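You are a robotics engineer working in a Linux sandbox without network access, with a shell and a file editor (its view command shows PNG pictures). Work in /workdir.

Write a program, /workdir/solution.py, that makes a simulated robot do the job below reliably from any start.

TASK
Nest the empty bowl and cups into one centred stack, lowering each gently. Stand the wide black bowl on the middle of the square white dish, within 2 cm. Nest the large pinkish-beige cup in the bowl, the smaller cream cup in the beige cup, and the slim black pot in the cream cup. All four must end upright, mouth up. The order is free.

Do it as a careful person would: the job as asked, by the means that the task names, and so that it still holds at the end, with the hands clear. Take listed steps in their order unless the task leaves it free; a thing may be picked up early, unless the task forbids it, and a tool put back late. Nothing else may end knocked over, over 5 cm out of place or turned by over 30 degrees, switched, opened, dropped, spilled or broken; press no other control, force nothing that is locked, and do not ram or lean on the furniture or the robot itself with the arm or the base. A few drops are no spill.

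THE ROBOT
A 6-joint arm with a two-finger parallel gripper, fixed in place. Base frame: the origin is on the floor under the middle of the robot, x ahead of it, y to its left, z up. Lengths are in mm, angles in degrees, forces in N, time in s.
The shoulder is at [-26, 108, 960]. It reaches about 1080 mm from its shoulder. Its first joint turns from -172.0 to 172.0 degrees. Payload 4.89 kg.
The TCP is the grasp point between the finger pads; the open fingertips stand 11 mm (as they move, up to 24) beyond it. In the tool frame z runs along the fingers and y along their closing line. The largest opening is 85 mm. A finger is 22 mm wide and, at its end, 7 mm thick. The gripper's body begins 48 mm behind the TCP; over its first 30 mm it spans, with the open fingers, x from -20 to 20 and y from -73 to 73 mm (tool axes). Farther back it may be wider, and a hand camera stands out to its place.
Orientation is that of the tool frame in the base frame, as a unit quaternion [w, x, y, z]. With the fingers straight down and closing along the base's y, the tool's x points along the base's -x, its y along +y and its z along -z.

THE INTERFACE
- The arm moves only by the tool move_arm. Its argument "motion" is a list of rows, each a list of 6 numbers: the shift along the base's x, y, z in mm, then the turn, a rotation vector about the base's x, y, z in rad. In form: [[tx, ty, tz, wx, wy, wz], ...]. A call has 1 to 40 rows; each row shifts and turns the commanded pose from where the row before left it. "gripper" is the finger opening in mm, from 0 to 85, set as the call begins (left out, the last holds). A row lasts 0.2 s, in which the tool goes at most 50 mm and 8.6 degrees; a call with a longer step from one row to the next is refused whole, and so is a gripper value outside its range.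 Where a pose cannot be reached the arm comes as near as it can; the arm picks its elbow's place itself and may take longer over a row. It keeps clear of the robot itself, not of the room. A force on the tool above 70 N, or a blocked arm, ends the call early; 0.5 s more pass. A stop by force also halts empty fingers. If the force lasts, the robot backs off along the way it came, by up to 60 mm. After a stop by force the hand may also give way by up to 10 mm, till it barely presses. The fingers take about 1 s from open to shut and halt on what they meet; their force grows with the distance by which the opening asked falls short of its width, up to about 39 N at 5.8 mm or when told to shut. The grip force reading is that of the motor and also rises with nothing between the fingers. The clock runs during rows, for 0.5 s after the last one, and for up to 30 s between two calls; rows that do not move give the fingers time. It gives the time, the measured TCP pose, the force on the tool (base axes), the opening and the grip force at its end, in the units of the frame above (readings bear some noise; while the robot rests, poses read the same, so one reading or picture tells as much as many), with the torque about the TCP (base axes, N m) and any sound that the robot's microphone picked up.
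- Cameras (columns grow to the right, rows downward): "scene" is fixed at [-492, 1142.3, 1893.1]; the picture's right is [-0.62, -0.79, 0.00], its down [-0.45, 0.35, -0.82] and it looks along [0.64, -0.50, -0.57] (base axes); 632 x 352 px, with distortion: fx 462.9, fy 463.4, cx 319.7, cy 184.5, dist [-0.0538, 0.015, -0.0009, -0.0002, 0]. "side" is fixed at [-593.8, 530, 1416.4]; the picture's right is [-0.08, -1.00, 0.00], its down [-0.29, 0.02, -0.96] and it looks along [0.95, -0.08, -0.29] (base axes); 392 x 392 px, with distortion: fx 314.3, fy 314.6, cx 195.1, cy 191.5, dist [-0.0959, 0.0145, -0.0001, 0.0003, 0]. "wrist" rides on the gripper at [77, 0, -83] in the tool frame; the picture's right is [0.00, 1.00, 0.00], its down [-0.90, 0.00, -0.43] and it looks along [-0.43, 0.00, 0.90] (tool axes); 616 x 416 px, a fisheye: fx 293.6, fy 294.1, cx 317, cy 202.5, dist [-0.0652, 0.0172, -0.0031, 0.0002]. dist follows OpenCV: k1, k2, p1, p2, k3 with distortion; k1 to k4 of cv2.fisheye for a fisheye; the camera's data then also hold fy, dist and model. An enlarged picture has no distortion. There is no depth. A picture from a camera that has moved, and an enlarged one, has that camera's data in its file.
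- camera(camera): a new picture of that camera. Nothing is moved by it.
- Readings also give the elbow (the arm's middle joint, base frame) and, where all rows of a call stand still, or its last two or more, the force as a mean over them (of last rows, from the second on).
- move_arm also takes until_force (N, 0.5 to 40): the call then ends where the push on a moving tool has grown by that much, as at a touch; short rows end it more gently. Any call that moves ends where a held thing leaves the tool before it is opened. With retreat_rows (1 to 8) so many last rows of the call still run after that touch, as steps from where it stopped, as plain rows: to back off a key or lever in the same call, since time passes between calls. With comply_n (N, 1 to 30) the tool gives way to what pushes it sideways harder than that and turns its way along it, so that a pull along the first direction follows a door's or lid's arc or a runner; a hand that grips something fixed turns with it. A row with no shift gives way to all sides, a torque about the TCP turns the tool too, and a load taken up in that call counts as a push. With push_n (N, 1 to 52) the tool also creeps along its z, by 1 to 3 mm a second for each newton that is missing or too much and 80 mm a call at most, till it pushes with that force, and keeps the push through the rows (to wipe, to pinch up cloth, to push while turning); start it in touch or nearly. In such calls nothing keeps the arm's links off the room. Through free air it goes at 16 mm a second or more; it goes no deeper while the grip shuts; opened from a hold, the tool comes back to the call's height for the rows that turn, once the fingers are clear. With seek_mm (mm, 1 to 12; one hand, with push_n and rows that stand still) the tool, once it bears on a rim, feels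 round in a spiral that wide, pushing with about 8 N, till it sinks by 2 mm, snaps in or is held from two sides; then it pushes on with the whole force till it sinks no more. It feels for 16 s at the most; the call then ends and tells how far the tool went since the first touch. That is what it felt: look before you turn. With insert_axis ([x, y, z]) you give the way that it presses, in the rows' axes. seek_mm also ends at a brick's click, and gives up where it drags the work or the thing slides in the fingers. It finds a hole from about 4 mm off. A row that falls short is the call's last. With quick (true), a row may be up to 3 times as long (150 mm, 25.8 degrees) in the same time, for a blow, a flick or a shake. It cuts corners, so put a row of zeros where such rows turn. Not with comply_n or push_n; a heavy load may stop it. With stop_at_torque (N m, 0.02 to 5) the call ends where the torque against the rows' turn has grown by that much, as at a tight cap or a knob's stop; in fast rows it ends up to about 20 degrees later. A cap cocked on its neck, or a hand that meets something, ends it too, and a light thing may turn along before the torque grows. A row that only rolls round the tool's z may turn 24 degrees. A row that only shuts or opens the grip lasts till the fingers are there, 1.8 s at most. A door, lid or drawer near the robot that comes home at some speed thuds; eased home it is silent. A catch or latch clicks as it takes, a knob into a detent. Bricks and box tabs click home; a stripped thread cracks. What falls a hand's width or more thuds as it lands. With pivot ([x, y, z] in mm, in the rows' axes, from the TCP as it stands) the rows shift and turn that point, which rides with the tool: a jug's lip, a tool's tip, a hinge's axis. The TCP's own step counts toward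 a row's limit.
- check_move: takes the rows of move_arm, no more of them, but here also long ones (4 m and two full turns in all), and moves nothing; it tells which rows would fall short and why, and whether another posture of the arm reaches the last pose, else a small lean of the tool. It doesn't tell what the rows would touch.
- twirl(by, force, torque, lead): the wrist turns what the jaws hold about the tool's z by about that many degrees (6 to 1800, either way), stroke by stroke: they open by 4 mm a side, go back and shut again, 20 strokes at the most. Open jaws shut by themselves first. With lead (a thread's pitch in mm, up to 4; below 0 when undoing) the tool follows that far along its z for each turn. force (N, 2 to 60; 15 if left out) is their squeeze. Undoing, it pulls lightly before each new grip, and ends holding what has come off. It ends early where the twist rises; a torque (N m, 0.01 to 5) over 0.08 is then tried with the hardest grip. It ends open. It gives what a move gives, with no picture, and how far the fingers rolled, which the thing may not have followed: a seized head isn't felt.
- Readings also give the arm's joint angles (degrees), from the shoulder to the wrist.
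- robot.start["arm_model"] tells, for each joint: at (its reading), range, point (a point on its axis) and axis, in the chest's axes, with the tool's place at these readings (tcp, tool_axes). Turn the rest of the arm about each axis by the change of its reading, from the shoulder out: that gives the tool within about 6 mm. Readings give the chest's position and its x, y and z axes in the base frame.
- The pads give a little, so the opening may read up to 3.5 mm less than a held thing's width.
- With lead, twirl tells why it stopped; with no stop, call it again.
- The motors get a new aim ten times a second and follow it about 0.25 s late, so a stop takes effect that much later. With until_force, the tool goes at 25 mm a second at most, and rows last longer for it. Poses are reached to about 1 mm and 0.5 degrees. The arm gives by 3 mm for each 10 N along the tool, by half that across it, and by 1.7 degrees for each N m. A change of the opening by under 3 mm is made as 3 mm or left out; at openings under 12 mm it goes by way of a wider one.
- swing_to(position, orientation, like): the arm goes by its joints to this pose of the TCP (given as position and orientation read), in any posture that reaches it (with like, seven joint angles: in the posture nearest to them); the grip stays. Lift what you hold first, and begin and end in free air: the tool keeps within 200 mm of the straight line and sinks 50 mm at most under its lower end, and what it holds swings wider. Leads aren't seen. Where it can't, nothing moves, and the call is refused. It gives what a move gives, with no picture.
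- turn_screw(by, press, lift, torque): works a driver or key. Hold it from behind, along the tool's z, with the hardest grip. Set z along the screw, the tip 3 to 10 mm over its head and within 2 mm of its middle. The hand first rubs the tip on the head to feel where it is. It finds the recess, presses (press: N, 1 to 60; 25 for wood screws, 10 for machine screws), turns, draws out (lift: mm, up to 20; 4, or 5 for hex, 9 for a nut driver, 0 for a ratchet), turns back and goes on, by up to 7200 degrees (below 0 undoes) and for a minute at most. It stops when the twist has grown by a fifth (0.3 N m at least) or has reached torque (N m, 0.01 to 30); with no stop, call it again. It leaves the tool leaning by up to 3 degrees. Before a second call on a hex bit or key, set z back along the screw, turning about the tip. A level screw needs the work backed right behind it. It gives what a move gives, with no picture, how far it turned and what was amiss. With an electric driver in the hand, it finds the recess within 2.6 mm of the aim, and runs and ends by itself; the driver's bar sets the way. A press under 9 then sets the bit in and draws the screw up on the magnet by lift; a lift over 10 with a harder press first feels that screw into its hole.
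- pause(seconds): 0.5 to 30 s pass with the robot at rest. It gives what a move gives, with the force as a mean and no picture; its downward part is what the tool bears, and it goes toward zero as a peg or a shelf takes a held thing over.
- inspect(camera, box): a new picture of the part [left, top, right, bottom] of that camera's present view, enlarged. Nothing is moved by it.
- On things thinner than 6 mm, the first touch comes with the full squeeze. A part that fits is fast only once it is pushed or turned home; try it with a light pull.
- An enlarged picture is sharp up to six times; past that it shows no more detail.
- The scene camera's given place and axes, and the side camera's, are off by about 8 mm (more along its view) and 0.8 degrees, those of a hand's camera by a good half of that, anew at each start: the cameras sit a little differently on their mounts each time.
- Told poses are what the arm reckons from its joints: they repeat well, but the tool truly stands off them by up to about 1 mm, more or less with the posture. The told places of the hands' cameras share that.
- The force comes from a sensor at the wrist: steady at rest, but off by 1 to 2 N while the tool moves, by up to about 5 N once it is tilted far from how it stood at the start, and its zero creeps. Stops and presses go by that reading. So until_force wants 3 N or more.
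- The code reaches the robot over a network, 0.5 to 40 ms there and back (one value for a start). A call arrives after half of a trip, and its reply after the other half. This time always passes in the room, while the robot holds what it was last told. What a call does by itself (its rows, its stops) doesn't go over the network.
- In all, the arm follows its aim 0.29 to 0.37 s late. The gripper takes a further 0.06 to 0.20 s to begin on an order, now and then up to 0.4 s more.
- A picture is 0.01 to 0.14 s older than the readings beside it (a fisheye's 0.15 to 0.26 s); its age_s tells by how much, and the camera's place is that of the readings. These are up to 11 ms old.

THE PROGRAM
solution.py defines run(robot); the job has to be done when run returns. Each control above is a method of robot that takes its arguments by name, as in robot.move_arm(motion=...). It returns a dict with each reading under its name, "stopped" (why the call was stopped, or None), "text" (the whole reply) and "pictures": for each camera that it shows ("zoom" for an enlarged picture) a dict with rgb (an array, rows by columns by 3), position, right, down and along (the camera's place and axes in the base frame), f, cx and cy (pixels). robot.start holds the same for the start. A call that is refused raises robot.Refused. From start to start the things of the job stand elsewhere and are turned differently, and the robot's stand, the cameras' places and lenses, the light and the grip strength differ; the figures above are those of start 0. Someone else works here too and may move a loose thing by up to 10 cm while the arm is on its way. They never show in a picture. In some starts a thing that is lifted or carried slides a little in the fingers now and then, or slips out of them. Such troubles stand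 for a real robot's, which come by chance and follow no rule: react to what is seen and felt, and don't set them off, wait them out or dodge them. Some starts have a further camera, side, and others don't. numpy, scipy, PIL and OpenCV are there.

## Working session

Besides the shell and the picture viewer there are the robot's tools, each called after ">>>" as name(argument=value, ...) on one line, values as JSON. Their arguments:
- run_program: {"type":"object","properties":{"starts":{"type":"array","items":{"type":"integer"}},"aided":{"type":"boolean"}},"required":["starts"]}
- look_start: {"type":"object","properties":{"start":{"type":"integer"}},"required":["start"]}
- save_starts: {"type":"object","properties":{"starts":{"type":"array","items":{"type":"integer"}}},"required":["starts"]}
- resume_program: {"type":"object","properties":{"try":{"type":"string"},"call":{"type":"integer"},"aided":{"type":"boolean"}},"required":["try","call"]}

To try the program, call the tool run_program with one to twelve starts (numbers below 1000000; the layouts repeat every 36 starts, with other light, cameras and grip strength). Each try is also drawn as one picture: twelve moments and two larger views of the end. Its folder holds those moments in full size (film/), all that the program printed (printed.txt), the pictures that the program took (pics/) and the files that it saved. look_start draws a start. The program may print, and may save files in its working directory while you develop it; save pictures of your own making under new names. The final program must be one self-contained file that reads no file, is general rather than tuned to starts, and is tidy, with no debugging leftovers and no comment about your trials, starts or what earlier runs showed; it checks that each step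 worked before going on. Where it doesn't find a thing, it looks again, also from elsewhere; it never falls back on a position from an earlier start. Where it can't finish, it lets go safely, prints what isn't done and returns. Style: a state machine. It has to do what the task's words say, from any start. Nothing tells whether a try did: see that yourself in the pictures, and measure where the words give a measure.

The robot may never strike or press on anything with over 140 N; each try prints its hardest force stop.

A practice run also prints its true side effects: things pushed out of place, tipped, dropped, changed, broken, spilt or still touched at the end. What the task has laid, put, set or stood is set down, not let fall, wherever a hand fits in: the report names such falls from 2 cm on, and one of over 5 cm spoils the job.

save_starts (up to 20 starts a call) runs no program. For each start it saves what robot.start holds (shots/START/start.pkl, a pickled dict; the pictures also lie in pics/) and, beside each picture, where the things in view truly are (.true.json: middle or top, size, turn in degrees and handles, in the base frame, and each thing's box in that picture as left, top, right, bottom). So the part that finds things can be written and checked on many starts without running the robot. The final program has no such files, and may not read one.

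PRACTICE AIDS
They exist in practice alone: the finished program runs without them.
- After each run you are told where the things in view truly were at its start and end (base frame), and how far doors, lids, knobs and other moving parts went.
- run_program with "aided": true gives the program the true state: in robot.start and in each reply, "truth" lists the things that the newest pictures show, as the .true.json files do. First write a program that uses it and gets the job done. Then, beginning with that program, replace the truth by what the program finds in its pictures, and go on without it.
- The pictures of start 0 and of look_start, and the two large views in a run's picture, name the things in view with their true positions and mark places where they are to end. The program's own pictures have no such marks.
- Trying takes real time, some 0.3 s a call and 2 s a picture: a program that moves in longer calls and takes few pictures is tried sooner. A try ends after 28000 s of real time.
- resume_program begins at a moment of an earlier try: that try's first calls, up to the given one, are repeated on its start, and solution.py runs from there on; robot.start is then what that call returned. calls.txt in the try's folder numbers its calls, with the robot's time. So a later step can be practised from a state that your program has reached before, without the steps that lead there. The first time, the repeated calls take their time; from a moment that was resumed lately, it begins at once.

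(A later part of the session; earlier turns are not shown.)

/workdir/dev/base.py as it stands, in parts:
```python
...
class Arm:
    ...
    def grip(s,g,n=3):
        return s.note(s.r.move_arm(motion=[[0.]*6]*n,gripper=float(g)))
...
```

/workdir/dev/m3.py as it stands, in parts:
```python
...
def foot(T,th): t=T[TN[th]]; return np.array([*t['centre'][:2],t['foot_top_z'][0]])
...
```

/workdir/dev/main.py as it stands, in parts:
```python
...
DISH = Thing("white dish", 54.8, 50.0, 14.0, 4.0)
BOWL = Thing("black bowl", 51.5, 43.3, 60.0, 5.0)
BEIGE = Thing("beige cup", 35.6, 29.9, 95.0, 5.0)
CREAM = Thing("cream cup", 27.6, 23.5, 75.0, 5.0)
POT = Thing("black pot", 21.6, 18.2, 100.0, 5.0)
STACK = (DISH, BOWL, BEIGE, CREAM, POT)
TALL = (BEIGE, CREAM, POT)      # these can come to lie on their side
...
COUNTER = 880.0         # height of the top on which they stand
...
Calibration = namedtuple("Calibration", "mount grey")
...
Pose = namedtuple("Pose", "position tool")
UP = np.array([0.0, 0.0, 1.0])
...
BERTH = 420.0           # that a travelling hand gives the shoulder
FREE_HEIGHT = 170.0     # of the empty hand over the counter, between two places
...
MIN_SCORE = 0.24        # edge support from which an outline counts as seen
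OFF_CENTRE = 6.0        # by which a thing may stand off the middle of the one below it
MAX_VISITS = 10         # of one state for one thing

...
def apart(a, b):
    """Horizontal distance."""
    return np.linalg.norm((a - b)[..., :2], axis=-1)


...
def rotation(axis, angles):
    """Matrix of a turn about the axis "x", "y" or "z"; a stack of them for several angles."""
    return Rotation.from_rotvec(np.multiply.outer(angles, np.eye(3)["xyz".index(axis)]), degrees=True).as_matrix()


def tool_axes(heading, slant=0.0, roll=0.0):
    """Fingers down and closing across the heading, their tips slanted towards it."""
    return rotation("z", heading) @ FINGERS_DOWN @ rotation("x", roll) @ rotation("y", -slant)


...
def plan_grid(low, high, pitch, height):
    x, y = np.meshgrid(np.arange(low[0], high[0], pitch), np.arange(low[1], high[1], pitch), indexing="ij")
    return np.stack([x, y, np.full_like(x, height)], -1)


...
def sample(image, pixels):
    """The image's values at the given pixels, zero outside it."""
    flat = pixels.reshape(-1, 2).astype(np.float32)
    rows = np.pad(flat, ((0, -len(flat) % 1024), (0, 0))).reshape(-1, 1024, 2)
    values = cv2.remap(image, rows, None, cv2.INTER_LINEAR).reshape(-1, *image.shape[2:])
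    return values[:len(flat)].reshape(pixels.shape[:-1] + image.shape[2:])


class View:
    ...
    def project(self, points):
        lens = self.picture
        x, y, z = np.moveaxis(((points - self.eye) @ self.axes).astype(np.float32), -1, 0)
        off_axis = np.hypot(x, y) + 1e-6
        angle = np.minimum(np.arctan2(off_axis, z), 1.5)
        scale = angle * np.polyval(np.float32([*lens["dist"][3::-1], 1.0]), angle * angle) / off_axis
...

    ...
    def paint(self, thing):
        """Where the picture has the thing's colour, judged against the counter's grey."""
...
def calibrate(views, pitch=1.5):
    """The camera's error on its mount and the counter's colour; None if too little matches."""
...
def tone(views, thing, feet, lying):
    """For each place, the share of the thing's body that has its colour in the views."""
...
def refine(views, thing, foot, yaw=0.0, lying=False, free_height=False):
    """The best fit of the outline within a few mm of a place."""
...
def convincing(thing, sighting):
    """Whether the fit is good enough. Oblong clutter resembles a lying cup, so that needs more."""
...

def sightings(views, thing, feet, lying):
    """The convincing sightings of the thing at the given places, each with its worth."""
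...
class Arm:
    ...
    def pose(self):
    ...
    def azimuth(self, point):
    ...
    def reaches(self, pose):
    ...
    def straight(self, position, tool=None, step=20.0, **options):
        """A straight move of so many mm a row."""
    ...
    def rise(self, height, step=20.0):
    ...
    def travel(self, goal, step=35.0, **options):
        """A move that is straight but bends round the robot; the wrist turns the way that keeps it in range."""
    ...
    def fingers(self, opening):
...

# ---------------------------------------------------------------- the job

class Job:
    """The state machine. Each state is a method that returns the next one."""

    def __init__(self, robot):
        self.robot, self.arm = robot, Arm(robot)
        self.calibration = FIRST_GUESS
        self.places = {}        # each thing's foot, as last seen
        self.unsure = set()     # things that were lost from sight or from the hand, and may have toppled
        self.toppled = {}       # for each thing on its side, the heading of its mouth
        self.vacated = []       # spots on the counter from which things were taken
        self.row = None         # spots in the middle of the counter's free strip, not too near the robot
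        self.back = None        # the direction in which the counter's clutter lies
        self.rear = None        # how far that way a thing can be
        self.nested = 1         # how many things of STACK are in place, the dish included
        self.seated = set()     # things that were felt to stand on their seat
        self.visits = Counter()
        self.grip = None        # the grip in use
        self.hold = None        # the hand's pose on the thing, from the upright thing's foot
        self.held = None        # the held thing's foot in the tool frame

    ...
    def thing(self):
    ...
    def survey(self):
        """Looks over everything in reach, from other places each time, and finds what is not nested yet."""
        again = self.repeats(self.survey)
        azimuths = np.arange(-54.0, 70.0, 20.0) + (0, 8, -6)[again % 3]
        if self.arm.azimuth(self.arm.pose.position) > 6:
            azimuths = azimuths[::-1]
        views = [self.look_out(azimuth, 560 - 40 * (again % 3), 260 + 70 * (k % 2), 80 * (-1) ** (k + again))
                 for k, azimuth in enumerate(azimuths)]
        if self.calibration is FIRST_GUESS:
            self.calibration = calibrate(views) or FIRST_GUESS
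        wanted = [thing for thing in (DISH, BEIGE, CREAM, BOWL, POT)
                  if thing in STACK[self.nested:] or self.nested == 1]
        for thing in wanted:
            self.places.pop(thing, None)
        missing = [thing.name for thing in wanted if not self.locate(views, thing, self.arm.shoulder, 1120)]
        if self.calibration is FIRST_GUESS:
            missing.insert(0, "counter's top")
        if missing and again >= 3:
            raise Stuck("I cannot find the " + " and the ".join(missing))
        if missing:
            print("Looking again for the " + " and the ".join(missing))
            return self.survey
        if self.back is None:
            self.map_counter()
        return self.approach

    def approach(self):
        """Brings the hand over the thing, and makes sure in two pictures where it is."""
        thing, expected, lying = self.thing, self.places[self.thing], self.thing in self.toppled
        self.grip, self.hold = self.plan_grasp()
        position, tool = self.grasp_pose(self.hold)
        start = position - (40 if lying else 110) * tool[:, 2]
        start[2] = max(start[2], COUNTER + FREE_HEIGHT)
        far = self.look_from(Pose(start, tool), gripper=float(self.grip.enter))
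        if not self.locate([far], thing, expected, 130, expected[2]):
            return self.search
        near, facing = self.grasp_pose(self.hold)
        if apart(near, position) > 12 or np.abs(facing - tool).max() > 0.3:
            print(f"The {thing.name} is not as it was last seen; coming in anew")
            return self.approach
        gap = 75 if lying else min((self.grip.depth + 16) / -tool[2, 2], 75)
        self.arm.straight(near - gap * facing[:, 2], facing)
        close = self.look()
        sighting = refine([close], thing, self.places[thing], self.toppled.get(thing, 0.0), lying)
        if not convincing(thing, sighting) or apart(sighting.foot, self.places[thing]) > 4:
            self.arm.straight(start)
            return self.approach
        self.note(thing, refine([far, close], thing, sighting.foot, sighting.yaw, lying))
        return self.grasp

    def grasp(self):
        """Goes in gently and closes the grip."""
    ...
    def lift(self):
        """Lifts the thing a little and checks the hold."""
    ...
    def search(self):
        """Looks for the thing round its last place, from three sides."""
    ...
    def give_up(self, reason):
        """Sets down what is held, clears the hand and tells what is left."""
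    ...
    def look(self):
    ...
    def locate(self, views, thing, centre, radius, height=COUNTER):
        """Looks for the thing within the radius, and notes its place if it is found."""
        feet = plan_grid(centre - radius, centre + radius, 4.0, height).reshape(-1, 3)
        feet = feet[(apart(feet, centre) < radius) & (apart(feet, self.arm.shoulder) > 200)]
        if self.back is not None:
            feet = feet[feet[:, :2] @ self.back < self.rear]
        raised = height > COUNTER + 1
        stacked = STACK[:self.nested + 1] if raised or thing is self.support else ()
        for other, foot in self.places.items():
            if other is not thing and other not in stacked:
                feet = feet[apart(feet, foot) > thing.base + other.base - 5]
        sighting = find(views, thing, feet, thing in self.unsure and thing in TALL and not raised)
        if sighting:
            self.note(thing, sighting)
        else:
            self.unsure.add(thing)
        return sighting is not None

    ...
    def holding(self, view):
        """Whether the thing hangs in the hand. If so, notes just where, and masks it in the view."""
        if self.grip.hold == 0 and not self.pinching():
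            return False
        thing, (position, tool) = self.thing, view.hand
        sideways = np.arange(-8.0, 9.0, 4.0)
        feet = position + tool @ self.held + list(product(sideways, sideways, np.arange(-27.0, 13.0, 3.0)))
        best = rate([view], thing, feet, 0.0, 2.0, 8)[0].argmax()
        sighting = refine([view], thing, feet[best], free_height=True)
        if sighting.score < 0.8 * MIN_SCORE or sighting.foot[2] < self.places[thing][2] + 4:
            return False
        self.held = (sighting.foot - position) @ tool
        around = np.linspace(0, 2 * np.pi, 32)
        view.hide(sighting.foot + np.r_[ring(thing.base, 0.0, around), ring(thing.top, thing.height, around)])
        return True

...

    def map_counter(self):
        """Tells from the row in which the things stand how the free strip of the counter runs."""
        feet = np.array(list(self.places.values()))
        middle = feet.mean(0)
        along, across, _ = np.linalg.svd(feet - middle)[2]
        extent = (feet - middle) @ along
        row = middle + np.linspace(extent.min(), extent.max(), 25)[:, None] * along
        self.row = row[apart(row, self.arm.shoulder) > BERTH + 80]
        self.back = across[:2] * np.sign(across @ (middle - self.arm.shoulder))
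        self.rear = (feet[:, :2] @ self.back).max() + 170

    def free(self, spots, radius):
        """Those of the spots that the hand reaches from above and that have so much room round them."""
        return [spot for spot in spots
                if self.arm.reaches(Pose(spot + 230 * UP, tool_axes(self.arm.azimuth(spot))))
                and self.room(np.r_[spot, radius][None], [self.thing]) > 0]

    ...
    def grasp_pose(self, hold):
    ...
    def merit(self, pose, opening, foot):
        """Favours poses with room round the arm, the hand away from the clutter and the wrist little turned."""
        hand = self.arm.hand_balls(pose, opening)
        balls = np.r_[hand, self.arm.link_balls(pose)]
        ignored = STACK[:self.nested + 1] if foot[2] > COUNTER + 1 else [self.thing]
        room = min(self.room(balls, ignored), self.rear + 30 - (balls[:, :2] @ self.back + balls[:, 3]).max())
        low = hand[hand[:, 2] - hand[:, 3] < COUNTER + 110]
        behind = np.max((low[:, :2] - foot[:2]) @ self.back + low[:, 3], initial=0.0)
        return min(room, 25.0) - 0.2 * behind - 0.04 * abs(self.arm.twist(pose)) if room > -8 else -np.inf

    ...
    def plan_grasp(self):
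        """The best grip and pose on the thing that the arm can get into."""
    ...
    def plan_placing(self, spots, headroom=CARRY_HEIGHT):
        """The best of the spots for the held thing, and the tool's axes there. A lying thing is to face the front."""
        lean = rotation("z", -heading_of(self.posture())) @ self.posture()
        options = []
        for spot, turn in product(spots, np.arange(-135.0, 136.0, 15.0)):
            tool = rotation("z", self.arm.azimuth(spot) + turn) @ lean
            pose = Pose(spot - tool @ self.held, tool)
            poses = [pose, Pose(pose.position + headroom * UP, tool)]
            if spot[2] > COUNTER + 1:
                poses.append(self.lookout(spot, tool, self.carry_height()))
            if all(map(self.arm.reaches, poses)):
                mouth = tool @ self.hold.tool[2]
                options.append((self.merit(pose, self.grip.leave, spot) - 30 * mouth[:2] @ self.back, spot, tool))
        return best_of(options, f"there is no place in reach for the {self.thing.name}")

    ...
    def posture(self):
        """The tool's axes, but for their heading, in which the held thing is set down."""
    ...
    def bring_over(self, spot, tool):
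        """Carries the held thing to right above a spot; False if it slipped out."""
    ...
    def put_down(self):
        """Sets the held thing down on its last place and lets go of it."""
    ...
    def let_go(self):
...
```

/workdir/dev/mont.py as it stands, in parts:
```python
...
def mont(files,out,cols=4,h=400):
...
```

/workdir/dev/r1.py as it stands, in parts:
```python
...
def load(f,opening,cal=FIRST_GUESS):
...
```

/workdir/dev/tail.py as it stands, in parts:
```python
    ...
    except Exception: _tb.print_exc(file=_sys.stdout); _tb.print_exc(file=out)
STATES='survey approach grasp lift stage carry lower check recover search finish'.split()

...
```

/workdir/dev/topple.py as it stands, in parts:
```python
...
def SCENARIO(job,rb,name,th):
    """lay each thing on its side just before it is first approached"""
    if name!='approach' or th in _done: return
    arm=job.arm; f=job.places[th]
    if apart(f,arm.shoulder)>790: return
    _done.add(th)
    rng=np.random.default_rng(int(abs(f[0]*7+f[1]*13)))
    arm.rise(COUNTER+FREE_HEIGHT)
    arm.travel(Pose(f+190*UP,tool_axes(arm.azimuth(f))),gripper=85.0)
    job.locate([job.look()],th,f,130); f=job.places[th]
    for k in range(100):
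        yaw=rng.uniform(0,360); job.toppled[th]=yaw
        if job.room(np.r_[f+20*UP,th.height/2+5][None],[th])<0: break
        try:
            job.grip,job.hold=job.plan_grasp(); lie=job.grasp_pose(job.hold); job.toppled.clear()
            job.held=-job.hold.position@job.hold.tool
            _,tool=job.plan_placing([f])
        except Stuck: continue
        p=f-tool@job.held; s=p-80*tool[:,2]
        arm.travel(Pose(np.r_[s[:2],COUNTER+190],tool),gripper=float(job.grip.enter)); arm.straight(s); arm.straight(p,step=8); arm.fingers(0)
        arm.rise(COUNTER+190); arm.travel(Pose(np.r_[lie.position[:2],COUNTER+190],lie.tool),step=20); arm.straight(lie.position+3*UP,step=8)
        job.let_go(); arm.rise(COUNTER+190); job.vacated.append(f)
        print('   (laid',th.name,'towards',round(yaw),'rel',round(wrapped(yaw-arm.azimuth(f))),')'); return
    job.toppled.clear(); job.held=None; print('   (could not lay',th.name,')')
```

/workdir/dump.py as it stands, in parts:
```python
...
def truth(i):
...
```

```bash
cd /workdir && python3 - <<'EOF'
s=open('dev/main.py').read()
def rep(a,b):
    global s
    assert s.count(a)==1,(s.count(a),a)
    s=s.replace(a,b)
rep('''        self.row = None         # spots in the middle of the counter's free strip, not too near the robot
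        self.back = None        # the direction in which the counter's clutter lies
        self.rear = None        # how far that way a thing can be
''','''        self.strip = None       # the part of the counter in which the things can be
''')
rep('''        if self.back is None:
            self.map_counter()
''','''        self.strip = self.strip or Strip(np.array(list(self.places.values())), self.arm.shoulder)
''')
a=s.index("    def map_counter(self):"); b=s.index("    def free(self, spots")
s=s[:a]+s[b:]
rep('''        if self.back is not None:
            feet = feet[feet[:, :2] @ self.back < self.rear]
''','''        if self.strip:
            feet = feet[self.strip.holds(feet)]
''')
rep('''        room = min(self.room(balls, ignored), self.rear + 30 - (balls[:, :2] @ self.back + balls[:, 3]).max())
''','''        back, rear = self.strip.back, self.strip.high[1]
        room = min(self.room(balls, ignored), rear + 30 - (balls[:, :3] @ back + balls[:, 3]).max())
''')
rep('''(low[:, :2] - foot[:2]) @ self.back''','''(low[:, :3] - foot) @ back''')
rep('''mouth[:2] @ self.back''','''mouth @ self.strip.back''')
s=s.replace('self.row','self.strip.spots')
rep('''# ---------------------------------------------------------------- the job

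''','''# ---------------------------------------------------------------- the job

class Strip:
    """The free part of the counter, told from the row in which the things stand. The clutter is at its back."""

    def __init__(self, feet, shoulder):
        middle = feet.mean(0)
        along, across, _ = np.linalg.svd(feet - middle)[2]
        self.back = across * np.sign(across @ (middle - shoulder))
        self.axes = np.array([along, self.back]).T
        self.low, self.high = (feet @ self.axes).min(0) - (250, 130), (feet @ self.axes).max(0) + (250, 170)
        extent = (feet - middle) @ along
        spots = middle + np.linspace(extent.min(), extent.max(), 25)[:, None] * along
        self.spots = spots[apart(spots, shoulder) > BERTH + 80]

    def holds(self, feet):
        return ((feet @ self.axes > self.low) & (feet @ self.axes < self.high)).all(1)


''')
open('dev/main.py','w').write(s)
EOF
awk 'length>120' dev/main.py; grep -n "self.back\|self.rear" dev/main.py
cat > dev/r3.py <<'EOF'
exec(open('dev/r1.py').read().split("if __name__")[0])
import pickle
from dump import truth
TN={DISH:'pill dish',BOWL:'tint bowl',BEIGE:'brush cup',CREAM:'dosing cup',POT:'brush pot'}
def around(views,thing,s):
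    T=rotation('z',s.yaw)
    a=np.arange(16)*np.pi/8
    pts=s.foot+np.stack([(thing.height/2+16)*np.clip(1.4*np.cos(a),-1,1),(thing.top+22)*np.clip(1.4*np.sin(a),-1,1),np.full(16,thing.top*0.5)],-1)@T.T
    r=n=0
    for v in views:
        px=v.project(pts); c=sample(v.clear,px); r+=(c*sample(v.paint(thing),px)).mean(); n+=c.mean()
    return r/(n+.01)
def show(views,thing,feet,tag):
    seen=[]
    for w,x in sorted(sightings(views,thing,feet,True),key=lambda e:-e[0]):
        if any(apart(x.foot,q)<30 for q in seen): continue
        seen.append(x.foot); print(f'{tag} {thing.name:10s} worth {w:.2f} score {x.score:.2f} shown {x.shown:.1f} around {around(views,thing,x):.2f} at {x.foot[:2].round()} yaw {x.yaw:.0f}',flush=True)
if __name__=='__main__':
  for d in sorted(glob.glob('runs/023_*'))[int(sys.argv[1])::2]:
    n=int(d.split('start')[1]); T=truth(n%36); fs=sorted(glob.glob(d+'/pics/*_wrist.png'))
    V=[load(f,85) for f in fs[1:8]]; cal=calibrate(V); P=np.array([[*T[k]['centre'][:2],880.] for k in TN.values()]); sh=np.array([60.,0,960])
    st=Strip(P,sh); feet=plan_grid(sh-1120,sh+1120,4.,COUNTER).reshape(-1,3); feet=feet[st.holds(feet)&(apart(feet,sh)<1120)&(apart(feet,sh)>200)]
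    for p,t in zip(P,TN): feet=feet[apart(feet,p)>t.base+15]
    for th in TALL: show(V,th,feet,f'FALSE {n}')
    if n==180:
        gs=sorted(glob.glob('runs/024_start180/pics/*_wrist.png')); f2=plan_grid(sh-1120,sh+1120,4.,COUNTER).reshape(-1,3); f2=f2[st.holds(f2)&(apart(f2,P[0])>60)]
        for files in (fs[-3:],gs[1:8],gs[12:19],gs[19:26]): show([load(f,0,cal) for f in files],POT,f2,'   180 real')
EOF
(python3 dev/r3.py 0 > /tmp/r3a.txt 2>&1 &  python3 dev/r3.py 1 > /tmp/r3b.txt 2>&1; wait); cat /tmp/r3a.txt /tmp/r3b.txt
```

```text
554:        self.back = across * np.sign(across @ (middle - shoulder))
555:        self.axes = np.array([along, self.back]).T
Still running in the background as job /tmp/bash_jobs.1000/2c3fe2e84ee7 (pid 7798).
```

```bash
cat /tmp/r3a.txt /tmp/r3b.txt | cut -c1-120
```

```text
   180 real black pot  worth 0.27 score 0.35 shown 2.8 around 0.14 at [487. 320.] yaw 100
   180 real black pot  worth 0.27 score 0.38 shown 2.0 around 0.15 at [488. 321.] yaw 99
   180 real black pot  worth 0.23 score 0.29 shown 1.9 around 0.31 at [666.  40.] yaw 447
   180 real black pot  worth 0.22 score 0.32 shown 1.7 around 0.07 at [488. 321.] yaw 100
FALSE 189 black pot  worth 0.23 score 0.28 shown 2.3 around 0.32 at [648.  56.] yaw 88
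```

```bash
cd /workdir && cat > dev/res180.py <<'EOF'


def run(robot):
    robot.start.setdefault("arm_model", {"point": [[60.0, 0.0, 0.0]]})
    job = Job(robot)
    first = {DISH: (522, 438), BOWL: (549, 799), BEIGE: (497, 244), CREAM: (429, -43), POT: (494, 958)}
    job.places = {t: np.array([*p, COUNTER]) for t, p in first.items()}
    job.strip = Strip(np.array(list(job.places.values())), job.arm.shoulder)
    job.vacated = [job.places[t] for t in STACK[1:]]
    job.places = {t: np.array([*p, z]) for t, p, z in zip(STACK, ((522, 438), (521, 437), (522, 436), (523, 436), (497, 244)), (880., 884., 889., 894., 880.))}
    job.nested, job.unsure, job.seated = 4, {POT}, {BOWL, BEIGE, CREAM}
    job.calibration = Calibration(np.array([-2.39, 3.68, -1.12, 0, 0.15, -0.02]), np.float32([152.02, 142.78, 130.54]))
    state = job.search
    try:
        for _ in range(30):
            name = state.__name__; state = state()
            print(f"[{job.arm.reading['time']}] {name} -> {getattr(state, '__name__', None)}", job.places[POT].round(1), job.toppled.values(), job.grip, job.arm.opening)
            if not state: break
    except Stuck as e:
        job.give_up(e)
EOF
cat dev/main.py dev/res180.py > solution.py
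```

```text
(no output)
```

>>> resume_program(try="023_start180", call=111)

```text
start 180: the program ran to its end; ended at 419 s after 77 calls; force stops 0; side effects: none; picture: runs/025_start180/film.png
truly, at the start (base frame, mm): tint bowl middle [549.0, 799.0, 910.0], turned 42.0 degrees; pill dish middle [522.0, 438.0, 887.0], turned 49.0 degrees; brush cup middle [497.0, 244.0, 928.0], turned 72.0 degrees; tint bowl top [549.0, 799.0, 885.0], turned 42.0 degrees; dosing cup middle [429.0, -43.0, 918.0], turned 147.0 degrees; brush cup top [497.0, 244.0, 885.0], turned 72.0 degrees; brush pot middle [494.0, 958.0, 930.0], turned -54.0 degrees; dosing cup top [429.0, -43.0, 885.0], turned 147.0 degrees
truly, at the end (base frame, mm): tint bowl middle [521.0, 437.0, 914.0], turned -30.0 degrees; pill dish middle [522.0, 438.0, 887.0], turned 49.0 degrees; brush cup middle [522.0, 436.0, 937.0], turned 70.0 degrees; tint bowl top [521.0, 437.0, 889.0], turned -30.0 degrees; dosing cup middle [524.0, 435.0, 932.0], turned 152.0 degrees; brush cup top [522.0, 436.0, 894.0], turned 70.0 degrees; brush pot middle [524.0, 434.0, 949.0], turned 155.0 degrees; dosing cup top [524.0, 435.0, 899.0], turned 152.0 degrees; nail lamp start button middle [693.0, 665.0, 968.0], slid to -0.0 (shut 0.0, open 3.0); press-on nail holder middle [678.0, 530.0, 894.0], turned -90.0 degrees; felt bit middle [698.0, 412.0, 893.0], turned to -0.0 degrees (shut 0.0, open 360.0); press-on nail holder middle [733.0, 530.0, 894.0], turned -90.0 degrees; nail lamp middle [723.0, 710.0, 922.0], turned -90.0 degrees; nail buffer middle [698.0, 323.0, 893.0], turned -90.0 degrees; nail buffer switch middle [698.0, 294.0, 911.0], slid to 0.0 (shut 0.0, open 13.0);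 make-up mirror head middle [928.0, 430.0, 1090.0], turned to 0.0 degrees (shut 0.0, open 30.0)
truly, parts that move: nail buffer switch slides from 0 (shut) to 13 (open) mm: 0 at the start, 0 to 0 on the way, 0 at the end; felt bit turns from 0 (shut) to 360 (open) degrees: -0 at the start, -0 to -0 on the way, -0 at the end; powder compact lid turns from 0 (shut) to 125 (open) degrees: -0 at the start, -0 to -0 on the way, -0 at the end; heated hair brush switch slides from 0 (shut) to 13 (open) mm: -0 at the start, -0 to -0 on the way, -0 at the end; nail lamp start button slides from 0 (shut) to 3 (open) mm: -0 at the start, -0 to -0 on the way, -0 at the end; make-up mirror switch slides from 0 (shut) to 13 (open) mm: 0 at the start, 0 to 0 on the way, 0 at the end; wax warmer dial turns from 0 (shut) to 240 (open) degrees: 0 at the start, 0 to 0 on the way, 0 at the end; make-up mirror head turns from 0 (shut) to 30 (open) degrees: 0 at the start, 0 to 0 on the way, 0 at the end
0.8
The black pot lay on its side; I will lay it on a free spot
[281.9] lift -> shift [488.5 321.  880. ] dict_values([]) Grip(enter=61.2, hold=0, leave=61.2, depth=65.0, purpose='lay') 40.5
[303.4] shift -> search [512.1 663.2 880. ] dict_values([]) Grip(enter=61.2, hold=0, leave=61.2, depth=65.0, purpose='lay') 61.2
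[314.2] search -> approach [510.9 660.  880. ] dict_values([np.float64(161.625)]) Grip(enter=61.2, hold=0, leave=61.2, depth=65.0, purpose='lay') 61.2
[323.1] approach -> approach [510.6 659.5 880. ] dict_values([np.float64(161.25)]) Grip(enter=80, hold=0, leave=80, depth=40, purpose='stand') 80.1
[329.2] approach -> approach [510.6 659.2 880. ] dict_values([np.float64(160.875)]) Grip(enter=80, hold=0, leave=80, depth=40, purpose='stand') 80.1
[335.3] approach -> approach [510.6 659.5 880. ] dict_values([np.float64(160.875)]) Grip(enter=80, hold=0, leave=80, depth=40, purpose='stand') 80.1
[339.2] approach -> grasp [510.9 659.7 880. ] dict_values([np.float64(161.25)]) Grip(enter=80, hold=0, leave=80, depth=40, purpose='stand') 80.1
[345.6] grasp -> lift [510.9 659.7 880. ] dict_values([np.float64(161.25)]) Grip(enter=80, hold=0, leave=80, depth=40, purpose='stand') 42.3
The black pot lay on its side; I will stand it on a free spot
[347.8] lift -> stage [510.9 659.7 880. ] dict_values([]) Grip(enter=80, hold=0, leave=80, depth=40, purpose='stand') 42.3
[373.2] stage -> approach [510.9 659.7 880. ] dict_values([]) Grip(enter=80, hold=0, leave=80, depth=40, purpose='stand') 80.4
[383.6] approach -> grasp [509.9 659.  880. ] dict_values([]) Grip(enter=66, hold=0, leave=50, depth=15, purpose='nest') 66.3
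[387.9] grasp -> lift [509.9 659.  880. ] dict_values([]) Grip(enter=66, hold=0, leave=50, depth=15, purpose='nest') 43.5
[390.2] lift -> carry [509.9 659.  880. ] dict_values([]) Grip(enter=66, hold=0, leave=50, depth=15, purpose='nest') 43.5
[398.0] carry -> lower [509.9 659.  880. ] dict_values([]) Grip(enter=66, hold=0, leave=50, depth=15, purpose='nest') 43.2
[412.4] lower -> check [509.9 659.  880. ] dict_values([]) Grip(enter=66, hold=0, leave=50, depth=15, purpose='nest') 50.4
The black pot stands 1.8 mm from the middle of the cream cup
[416.4] check -> finish [524.  433.5 899. ] dict_values([]) Grip(enter=66, hold=0, leave=50, depth=15, purpose='nest') 50.4
Done: the bowl, both cups and the pot are nested on the dish
[418.6] finish -> None [524.  433.5 899. ] dict_values([]) Grip(enter=66, hold=0, leave=50, depth=15, purpose='nest') 50.4
```

```bash
cd /workdir && cp dev/main_v5.py solution.py
```

```text
(no output)
```

```bash
cd /workdir && head -5 runs/025_start180/printed.txt; cat > dev/r4.py <<'EOF'
exec(open('dev/r1.py').read().split("if __name__")[0])
cal=Calibration(np.array([-2.39, 3.68, -1.12, 0, 0.15, -0.02]), np.float32([152.02, 142.78, 130.54]))
gs=sorted(glob.glob('runs/025_start180/pics/*_wrist.png'))
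for k,f in enumerate(gs[:18]):
    v=load(f,0 if k<4 else 61 if k<9 else 80,cal); foot,yaw=(np.array([488.5,321,880.]),99.75) if k<6 else (np.array([510.6,659.5,880.]),161.)
    s=refine([v],POT,foot,yaw,True); print(k,f[-13:],v.eye.round(),s.foot,round(s.yaw),'score',round(s.score,2),'shown',round(s.shown,2),'tone',tone([v],POT,s.foot[None],True))
print(gs[9:11],gs[4:6])
import subprocess; subprocess.run(['python3','dev/mont.py','2','416',*gs[4:6],*gs[9:11]])
EOF
python3 dev/r4.py
```

```text
[263.2] search -> approach [487.5 320.5 880. ] dict_values([np.float64(100.125)]) None 0.0
[273.2] approach -> grasp [488.5 321.  880. ] dict_values([np.float64(99.75)]) Grip(enter=61.2, hold=0, leave=61.2, depth=65.0, purpose='lay') 61.5
[279.6] grasp -> lift [488.5 321.  880. ] dict_values([np.float64(99.75)]) Grip(enter=61.2, hold=0, leave=61.2, depth=65.0, purpose='lay') 40.8
The black pot lay on its side; I will lay it on a free spot
[281.9] lift -> shift [488.5 321.  880. ] dict_values([]) Grip(enter=61.2, hold=0, leave=61.2, depth=65.0, purpose='lay') 40.5
0 141_wrist.png [ 377.  261. 1199.] [487.25 320.5  880.  ] 99 score 0.36 shown 1.0 tone [0.73]
1 143_wrist.png [ 453.  135. 1200.] [488.5  320.75 880.  ] 100 score 0.33 shown 0.78 tone [0.71]
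2 145_wrist.png [ 363.  166. 1234.] [487.5  320.25 880.  ] 100 score 0.34 shown 1.0 tone [0.73]
3 147_wrist.png [ 377.  261. 1200.] [487.25 320.75 880.  ] 100 score 0.36 shown 1.0 tone [0.73]
4 150_wrist.png [ 506.  239. 1133.] [488.75 321.   880.  ] 100 score 0.33 shown 1.0 tone [0.91]
5 152_wrist.png [ 505.  239. 1068.] [488.5 321.  880. ] 100 score 0.34 shown 1.0 tone [0.76]
6 166_wrist.png [ 522.  544. 1199.] [511.35 660.5  880.  ] 162 score 0.36 shown 1.0 tone [0.8]
7 168_wrist.png [ 428.  534. 1234.] [510.85 659.75 880.  ] 162 score 0.45 shown 1.0 tone [0.91]
8 170_wrist.png [ 397.  624. 1199.] [510.6 660.  880. ] 162 score 0.38 shown 1.0 tone [0.91]
9 173_wrist.png [ 349.  710. 1062.] [510.6  659.25 880.  ] 161 score 0.33 shown 1.0 tone [0.91]
10 175_wrist.png [327. 719. 974.] [510.1  660.25 880.  ] 161 score 0.27 shown 1.0 tone [0.91]
11 178_wrist.png [ 349.  712. 1062.] [510.6  659.25 880.  ] 161 score 0.34 shown 1.0 tone [0.91]
12 180_wrist.png [326. 719. 974.] [511.1 660.  880. ] 161 score 0.27 shown 1.0 tone [0.91]
13 183_wrist.png [ 349.  713. 1062.] [510.6 659.5 880. ] 161 score 0.32 shown 1.0 tone [0.91]
14 185_wrist.png [327. 721. 974.] [510.85 659.5  880.  ] 161 score 0.27 shown 1.0 tone [0.91]
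15 189_wrist.png [ 350.  713. 1062.] [510.85 659.75 880.  ] 161 score 0.33 shown 1.0 tone [0.91]
16 191_wrist.png [327. 720. 974.] [510.6  659.75 880.  ] 161 score 0.28 shown 1.0 tone [0.91]
17 198_wrist.png [ 494.  665. 1204.] [507.1  659.75 880.  ] 156 score 0.02 shown 1.0 tone [0.91]
['runs/025_start180/pics/173_wrist.png', 'runs/025_start180/pics/175_wrist.png'] ['runs/025_start180/pics/150_wrist.png', 'runs/025_start180/pics/152_wrist.png']
```

View /workdir/m.png

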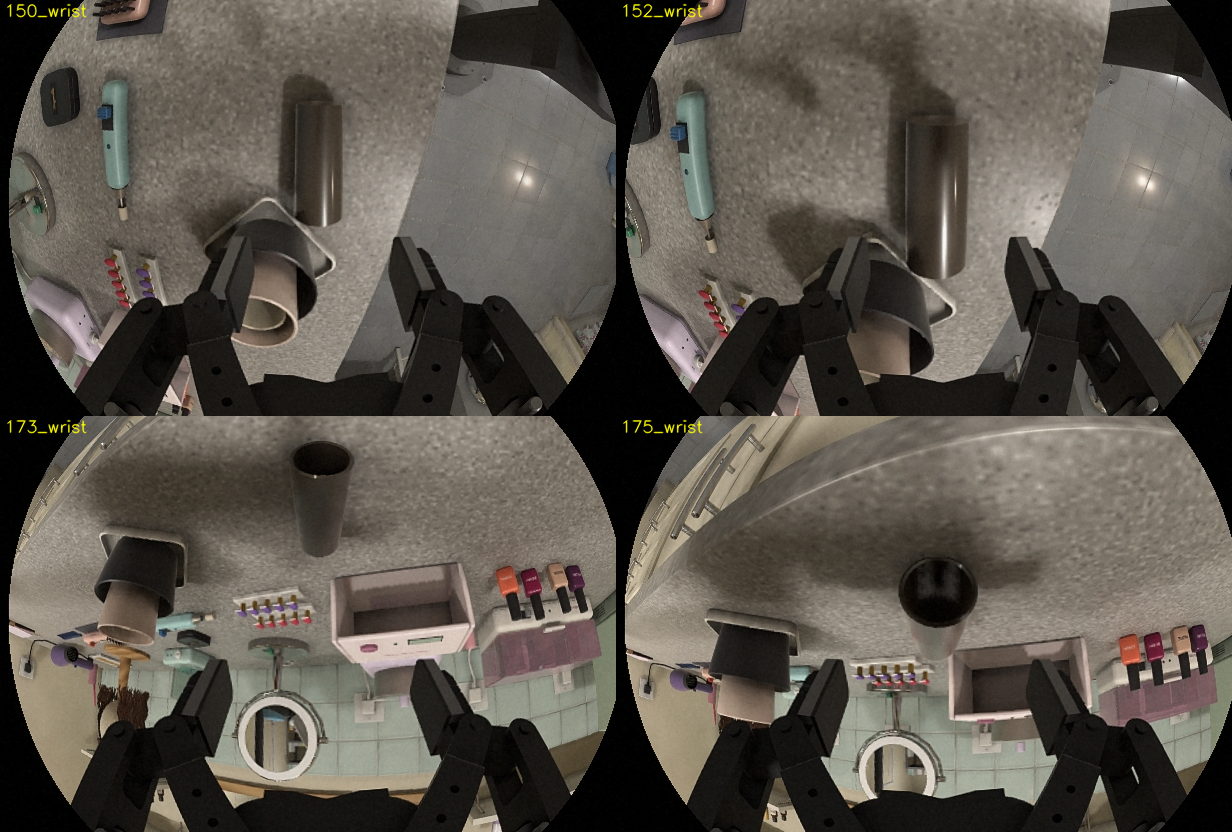

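```bash
cd /workdir && python3 - <<'EOF'
s=open('dev/main.py').read()
def rep(a,b):
    global s
    assert s.count(a)==1,(s.count(a),a)
    s=s.replace(a,b)
rep('''OFF_CENTRE = 6.0 ''','''KNOWN_SCORE = 0.19      # the same, where the thing's place is known beforehand
OFF_CENTRE = 6.0 ''')
rep('''        if not convincing(thing, sighting) or apart(sighting.foot, self.places[thing]) > 4:''',
    '''        if sighting.score < KNOWN_SCORE or apart(sighting.foot, self.places[thing]) > 4:''')
rep('''sighting.score < 0.8 * MIN_SCORE or''','''sighting.score < KNOWN_SCORE or''')
open('dev/main.py','w').write(s)
t=open('dev/tail.py').read().replace('lift stage','lift shift stage'); open('dev/tail.py','w').write(t)
EOF
cat > dev/hem.py <<'EOF'
_done=set()
def SCENARIO(job,rb,name,th):
    """lay each tall thing beside the stack, mouth towards it, just before it is first approached"""
    if name!='approach' or th in _done or th not in TALL: return
    arm=job.arm; f=job.places[th]
    if apart(f,arm.shoulder)>790: return
    _done.add(th)
    rng=np.random.default_rng(int(abs(f[0]*7+f[1]*13)))
    arm.rise(COUNTER+FREE_HEIGHT)
    arm.travel(Pose(f+190*UP,tool_axes(arm.azimuth(f))),gripper=85.0)
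    job.locate([job.look()],th,f,130); f=job.places[th]
    ways=job.ways
    job.ways=lambda:(w for w in ways() if w[1].purpose=='stand')
    for k in range(100):
        yaw=rng.uniform(0,360); job.toppled[th]=yaw
        if job.room(np.r_[f+20*UP,th.height/2+5][None],[th])<0: continue
        try:
            job.grip,job.hold=job.plan_grasp(); lie=job.grasp_pose(job.hold); job.toppled.clear()
            job.held=-job.hold.position@job.hold.tool
            _,tool=job.plan_placing([f])
        except Stuck: continue
        p=f-tool@job.held; s=p-80*tool[:,2]
        arm.travel(Pose(np.r_[s[:2],COUNTER+190],tool),gripper=float(job.grip.enter)); arm.straight(s); arm.straight(p,step=8); arm.fingers(0)
        arm.rise(COUNTER+190); arm.travel(Pose(np.r_[lie.position[:2],COUNTER+190],lie.tool),step=20); arm.straight(lie.position+3*UP,step=8)
        job.let_go(); arm.rise(COUNTER+190); job.vacated.append(f)
        print('   (laid',th.name,'towards',round(yaw),')'); break
    else:
        job.ways=ways; job.toppled.clear(); job.held=None; print('   (could not lay',th.name,')'); return
    job.unsure.add(th); Job.search(job)
    job.ways=lambda:(w for w in ways() if w[1].purpose=='lay')
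    try:
        for k in range(3):
            if Job.approach(job).__name__=='grasp': break
        else: return
    finally: job.ways=ways
    if Job.grasp(job).__name__!='lift' or Job.lift(job).__name__!='shift': print('   (harness grasp failed)'); return
    dish=job.places[DISH]; mid=job.strip.spots.mean(0)
    for k in range(400):
        d=rng.uniform(0,360); yaw=d+180+rng.uniform(-60,60); p=dish+rotation('z',d)[:,0]*rng.uniform(95,135)
        pts=p+np.linspace(-.5,.5,5)[:,None]*th.height*rotation('z',yaw)[:,0]
        if abs((p-mid)@job.strip.back)>55 or job.room(np.c_[pts,np.full(5,th.top*.6)],[th])<0: continue
        tool=rotation('z',yaw)@job.posture(); pose=Pose(p-tool@job.held,tool)
        if arm.reaches(pose) and arm.reaches(Pose(pose.position+130*UP,tool)) and job.merit(pose,job.grip.leave,p)>-np.inf: break
    else: p,tool=job.plan_placing([f])
    job.places[th]=p; job.bring_over(p,tool); job.put_down(); print('   (hemmed',th.name,p,round(yaw),k,')'); Job.search(job)
EOF
sed 's/^MAX_VISITS = 10/MAX_VISITS = 10/' dev/main.py > /tmp/m.py; cat /tmp/m.py dev/tail.py dev/hem.py > solution.py; python3 -c "import ast;ast.parse(open('solution.py').read())"
```

```text
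(no output)
```

>>> run_program(starts=[46,52,68,63], aided=true)

```text
start 46: the program ran to its end; ended at 660 s after 278 calls; force stops 0; side effects: dose cup tipped; picture: runs/026_start46/film.png
truly, at the start (base frame, mm): tint bowl middle [496.0, 512.0, 910.0], turned 72.0 degrees; pill dish middle [409.0, 270.0, 887.0], turned -64.0 degrees; brush cup middle [428.0, 94.0, 928.0], turned 162.0 degrees; tint bowl top [496.0, 512.0, 885.0], turned 72.0 degrees; dosing cup middle [390.0, -216.0, 918.0], turned -72.0 degrees; brush cup top [428.0, 94.0, 885.0], turned 162.0 degrees; brush pot middle [466.0, 799.0, 930.0], turned 20.0 degrees; dosing cup top [390.0, -216.0, 885.0], turned -72.0 degrees
truly, at the end (base frame, mm): tint bowl middle [413.0, 274.0, 914.0], turned 58.0 degrees; pill dish middle [412.0, 273.0, 887.0], turned -63.0 degrees; brush cup middle [415.0, 274.0, 937.0], turned -174.0 degrees; tint bowl top [413.0, 274.0, 889.0], turned 58.0 degrees; dosing cup middle [423.0, 154.0, 905.0], turned 50.0 degrees; brush cup top [415.0, 274.0, 894.0], turned -174.0 degrees; brush pot middle [466.0, 799.0, 930.0], turned 20.0 degrees; dosing cup top [448.0, 133.0, 904.0], turned 50.0 degrees; nail buffer switch middle [648.0, 194.0, 911.0], slid to 0.0 (shut 0.0, open 13.0); nail buffer middle [648.0, 223.0, 893.0], turned -90.0 degrees; heated hair brush middle [648.0, -30.0, 901.0], turned -90.0 degrees; felt bit middle [648.0, 312.0, 893.0], turned to -0.0 degrees (shut 0.0, open 360.0); heat mat middle [648.0, -30.0, 881.0], turned -90.0 degrees; powder compact lid middle [753.0, 180.0, 895.0], turned to -0.0 degrees (shut 0.0, open 125.0); heated hair brush switch middle [648.0, -121.0, 916.0], slid to -0.0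 (shut 0.0, open 13.0); powder compact middle [753.0, 180.0, 885.0], turned -82.0 degrees
truly, parts that move: nail lamp start button slides from 0 (shut) to 3 (open) mm: -0 at the start, -0 to -0 on the way, -0 at the end; felt bit turns from 0 (shut) to 360 (open) degrees: -0 at the start, -0 to -0 on the way, -0 at the end; nail buffer switch slides from 0 (shut) to 13 (open) mm: 0 at the start, 0 to 0 on the way, 0 at the end; powder compact lid turns from 0 (shut) to 125 (open) degrees: -0 at the start, -0 to -0 on the way, -0 at the end; make-up mirror head turns from 0 (shut) to 30 (open) degrees: 0 at the start, 0 to 0 on the way, 0 at the end; heated hair brush switch slides from 0 (shut) to 13 (open) mm: -0 at the start, -0 to -0 on the way, -0 at the end; brush washer start button slides from 0 (shut) to 3 (open) mm: -0 at the start, -0 to -0 on the way, -0 at the end; scrub disc turns from 0 (shut) to 360 (open) degrees: -0 at the start, -0 to -0 on the way, -0 at the end

start 52: the program ran to its end; ended at 589 s after 204 calls; force stops 0; side effects: brush cup tipped; picture: runs/026_start52/film.png
truly, at the start (base frame, mm): tint bowl middle [551.0, 466.0, 910.0], turned 152.0 degrees; pill dish middle [476.0, 281.0, 887.0], turned 178.0 degrees; brush cup middle [539.0, 103.0, 928.0], turned -136.0 degrees; dosing cup middle [582.0, 228.0, 918.0], turned 112.0 degrees; brush cup top [539.0, 103.0, 885.0], turned -136.0 degrees; brush pot middle [571.0, 751.0, 930.0], turned -63.0 degrees; dosing cup top [582.0, 228.0, 885.0], turned 112.0 degrees
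truly, at the end (base frame, mm): tint bowl middle [477.0, 284.0, 914.0], turned 144.0 degrees; pill dish middle [475.0, 281.0, 887.0], turned 178.0 degrees; brush cup middle [588.0, 339.0, 912.0], turned 166.0 degrees; tint bowl top [477.0, 284.0, 889.0], turned 144.0 degrees; dosing cup middle [582.0, 228.0, 918.0], turned 112.0 degrees; brush cup top [599.0, 380.0, 911.0], turned 166.0 degrees; brush pot middle [571.0, 751.0, 930.0], turned -63.0 degrees; dosing cup top [582.0, 228.0, 885.0], turned 112.0 degrees; felt bit middle [698.0, 312.0, 893.0], turned to -0.0 degrees (shut 0.0, open 360.0); nail buffer switch middle [698.0, 194.0, 911.0], slid to 0.0 (shut 0.0, open 13.0); nail buffer middle [698.0, 223.0, 893.0], turned -90.0 degrees; press-on nail holder middle [678.0, 430.0, 894.0], turned -90.0 degrees; press-on nail holder middle [733.0, 430.0, 894.0], turned -90.0 degrees; nail lamp start button middle [693.0, 565.0, 968.0], slid to -0.0 (shut 0.0, open 3.0); powder compact lid middle [803.0, 180.0, 895.0], turned to -0.0 degrees (shut 0.0, open 125.0); powder compact middle [803.0, 180.0, 885.0], turned -82.0 degrees
truly, parts that move: nail lamp start button slides from 0 (shut) to 3 (open) mm: -0 at the start, -0 to -0 on the way, -0 at the end; felt bit turns from 0 (shut) to 360 (open) degrees: -0 at the start, -0 to -0 on the way, -0 at the end; nail buffer switch slides from 0 (shut) to 13 (open) mm: 0 at the start, 0 to 0 on the way, 0 at the end; powder compact lid turns from 0 (shut) to 125 (open) degrees: -0 at the start, -0 to -0 on the way, -0 at the end; make-up mirror head turns from 0 (shut) to 30 (open) degrees: 0 at the start, 0 to 0 on the way, 0 at the end; brush washer start button slides from 0 (shut) to 3 (open) mm: -0 at the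 start, -0 to -0 on the way, -0 at the end; heated hair brush switch slides from 0 (shut) to 13 (open) mm: -0 at the start, -0 to -0 on the way, -0 at the end; scrub disc turns from 0 (shut) to 360 (open) degrees: -0 at the start, -0 to -0 on the way, -0 at the end

start 68: the program ran to its end; ended at 741 s after 290 calls; force stops 0; side effects: none; picture: runs/026_start68/film.png
truly, at the start (base frame, mm): tint bowl middle [445.0, 525.0, 910.0], turned -173.0 degrees; pill dish middle [437.0, 120.0, 887.0], turned -177.0 degrees; brush cup middle [568.0, 175.0, 928.0], turned 111.0 degrees; tint bowl top [445.0, 525.0, 885.0], turned -173.0 degrees; dosing cup middle [518.0, -135.0, 918.0], turned 70.0 degrees; brush cup top [568.0, 175.0, 885.0], turned 111.0 degrees; brush pot middle [434.0, 629.0, 930.0], turned 132.0 degrees; dosing cup top [518.0, -135.0, 885.0], turned 70.0 degrees
truly, at the end (base frame, mm): tint bowl middle [438.0, 121.0, 914.0], turned 161.0 degrees; pill dish middle [437.0, 120.0, 887.0], turned -177.0 degrees; brush cup middle [441.0, 120.0, 937.0], turned 120.0 degrees; tint bowl top [438.0, 121.0, 889.0], turned 161.0 degrees; dosing cup middle [442.0, 120.0, 932.0], turned 148.0 degrees; brush cup top [441.0, 120.0, 894.0], turned 120.0 degrees; brush pot middle [442.0, 119.0, 949.0], turned 88.0 degrees; dosing cup top [442.0, 120.0, 899.0], turned 148.0 degrees; nail buffer switch middle [698.0, 194.0, 911.0], slid to 0.0 (shut 0.0, open 13.0); nail buffer middle [698.0, 223.0, 893.0], turned -90.0 degrees; felt bit middle [698.0, 312.0, 893.0], turned to -0.0 degrees (shut 0.0, open 360.0); heated hair brush middle [698.0, -30.0, 901.0], turned -90.0 degrees; heat mat middle [698.0, -30.0, 881.0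], turned -90.0 degrees; powder compact lid middle [803.0, 180.0, 895.0], turned to -0.0 degrees (shut 0.0, open 125.0); powder compact middle [803.0, 180.0, 885.0], turned -82.0 degrees; press-on nail holder middle [678.0, 430.0, 894.0], turned -90.0 degrees
truly, parts that move: nail lamp start button slides from 0 (shut) to 3 (open) mm: -0 at the start, -0 to -0 on the way, -0 at the end; felt bit turns from 0 (shut) to 360 (open) degrees: -0 at the start, -0 to -0 on the way, -0 at the end; nail buffer switch slides from 0 (shut) to 13 (open) mm: 0 at the start, 0 to 0 on the way, 0 at the end; powder compact lid turns from 0 (shut) to 125 (open) degrees: -0 at the start, -0 to -0 on the way, -0 at the end; make-up mirror head turns from 0 (shut) to 30 (open) degrees: 0 at the start, 0 to 0 on the way, 0 at the end; brush washer start button slides from 0 (shut) to 3 (open) mm: -0 at the start, -0 to -0 on the way, -0 at the end; heated hair brush switch slides from 0 (shut) to 13 (open) mm: -0 at the start, -0 to -0 on the way, 0 at the end; scrub disc turns from 0 (shut) to 360 (open) degrees: -0 at the start, -0 to -0 on the way, -0 at the end

start 63: the program ran to its end; ended at 540 s after 211 calls; force stops 0; side effects: brush cup tipped; picture: runs/026_start63/film.png
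truly, at the start (base frame, mm): tint bowl middle [647.0, 594.0, 910.0], turned -91.0 degrees; pill dish middle [583.0, 380.0, 887.0], turned 2.0 degrees; brush cup middle [500.0, 125.0, 928.0], turned -77.0 degrees; tint bowl top [647.0, 594.0, 885.0], turned -91.0 degrees; dosing cup middle [553.0, 17.0, 918.0], turned 43.0 degrees; brush cup top [500.0, 125.0, 885.0], turned -77.0 degrees; brush pot middle [561.0, 487.0, 930.0], turned -151.0 degrees; dosing cup top [553.0, 17.0, 885.0], turned 43.0 degrees
truly, at the end (base frame, mm): tint bowl middle [604.0, 378.0, 914.0], turned -107.0 degrees; pill dish middle [606.0, 380.0, 887.0], turned 5.0 degrees; brush cup middle [582.0, 263.0, 912.0], turned 60.0 degrees; tint bowl top [604.0, 378.0, 889.0], turned -107.0 degrees; dosing cup middle [553.0, 17.0, 918.0], turned 43.0 degrees; brush cup top [618.0, 240.0, 910.0], turned 60.0 degrees; brush pot middle [561.0, 487.0, 930.0], turned -151.0 degrees; dosing cup top [553.0, 17.0, 885.0], turned 43.0 degrees; nail buffer switch middle [748.0, 244.0, 911.0], slid to 0.0 (shut 0.0, open 13.0); nail buffer middle [748.0, 273.0, 893.0], turned -90.0 degrees; felt bit middle [748.0, 362.0, 893.0], turned to -0.0 degrees (shut 0.0, open 360.0); heated hair brush middle [748.0, 20.0, 901.0], turned -90.0 degrees; press-on nail holder middle [728.0, 480.0, 894.0], turned -90.0 degrees; heat mat middle [748.0, 20.0, 881.0], turned -90.0 degrees; powder compact lid middle [853.0, 230.0, 895.0], turned to -0.0 degrees (shut 0.0, open 125.0); powder compact middle [853.0, 230.0, 885.0], turned -82.0 degrees
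truly, parts that move: nail lamp start button slides from 0 (shut) to 3 (open) mm: -0 at the start, -0 to -0 on the way, -0 at the end; felt bit turns from 0 (shut) to 360 (open) degrees: -0 at the start, -0 to -0 on the way, -0 at the end; nail buffer switch slides from 0 (shut) to 13 (open) mm: 0 at the start, 0 to 0 on the way, 0 at the end; powder compact lid turns from 0 (shut) to 125 (open) degrees: -0 at the start, -0 to -0 on the way, -0 at the end; heated hair brush switch slides from 0 (shut) to 13 (open) mm: -0 at the start, -0 to -0 on the way, -0 at the end; brush washer start button slides from 0 (shut) to 3 (open) mm: -0 at the start, -0 to -0 on the way, -0 at the end; safety outlet test button slides from 0 (shut) to 3 (open) mm: -0 at the start, -0 to -0 on the way, -0 at the end; safety outlet reset button slides from 0 (shut) to 3 (open) mm: -0 at the start, -0 to -0 on the way, -0 at the end
```

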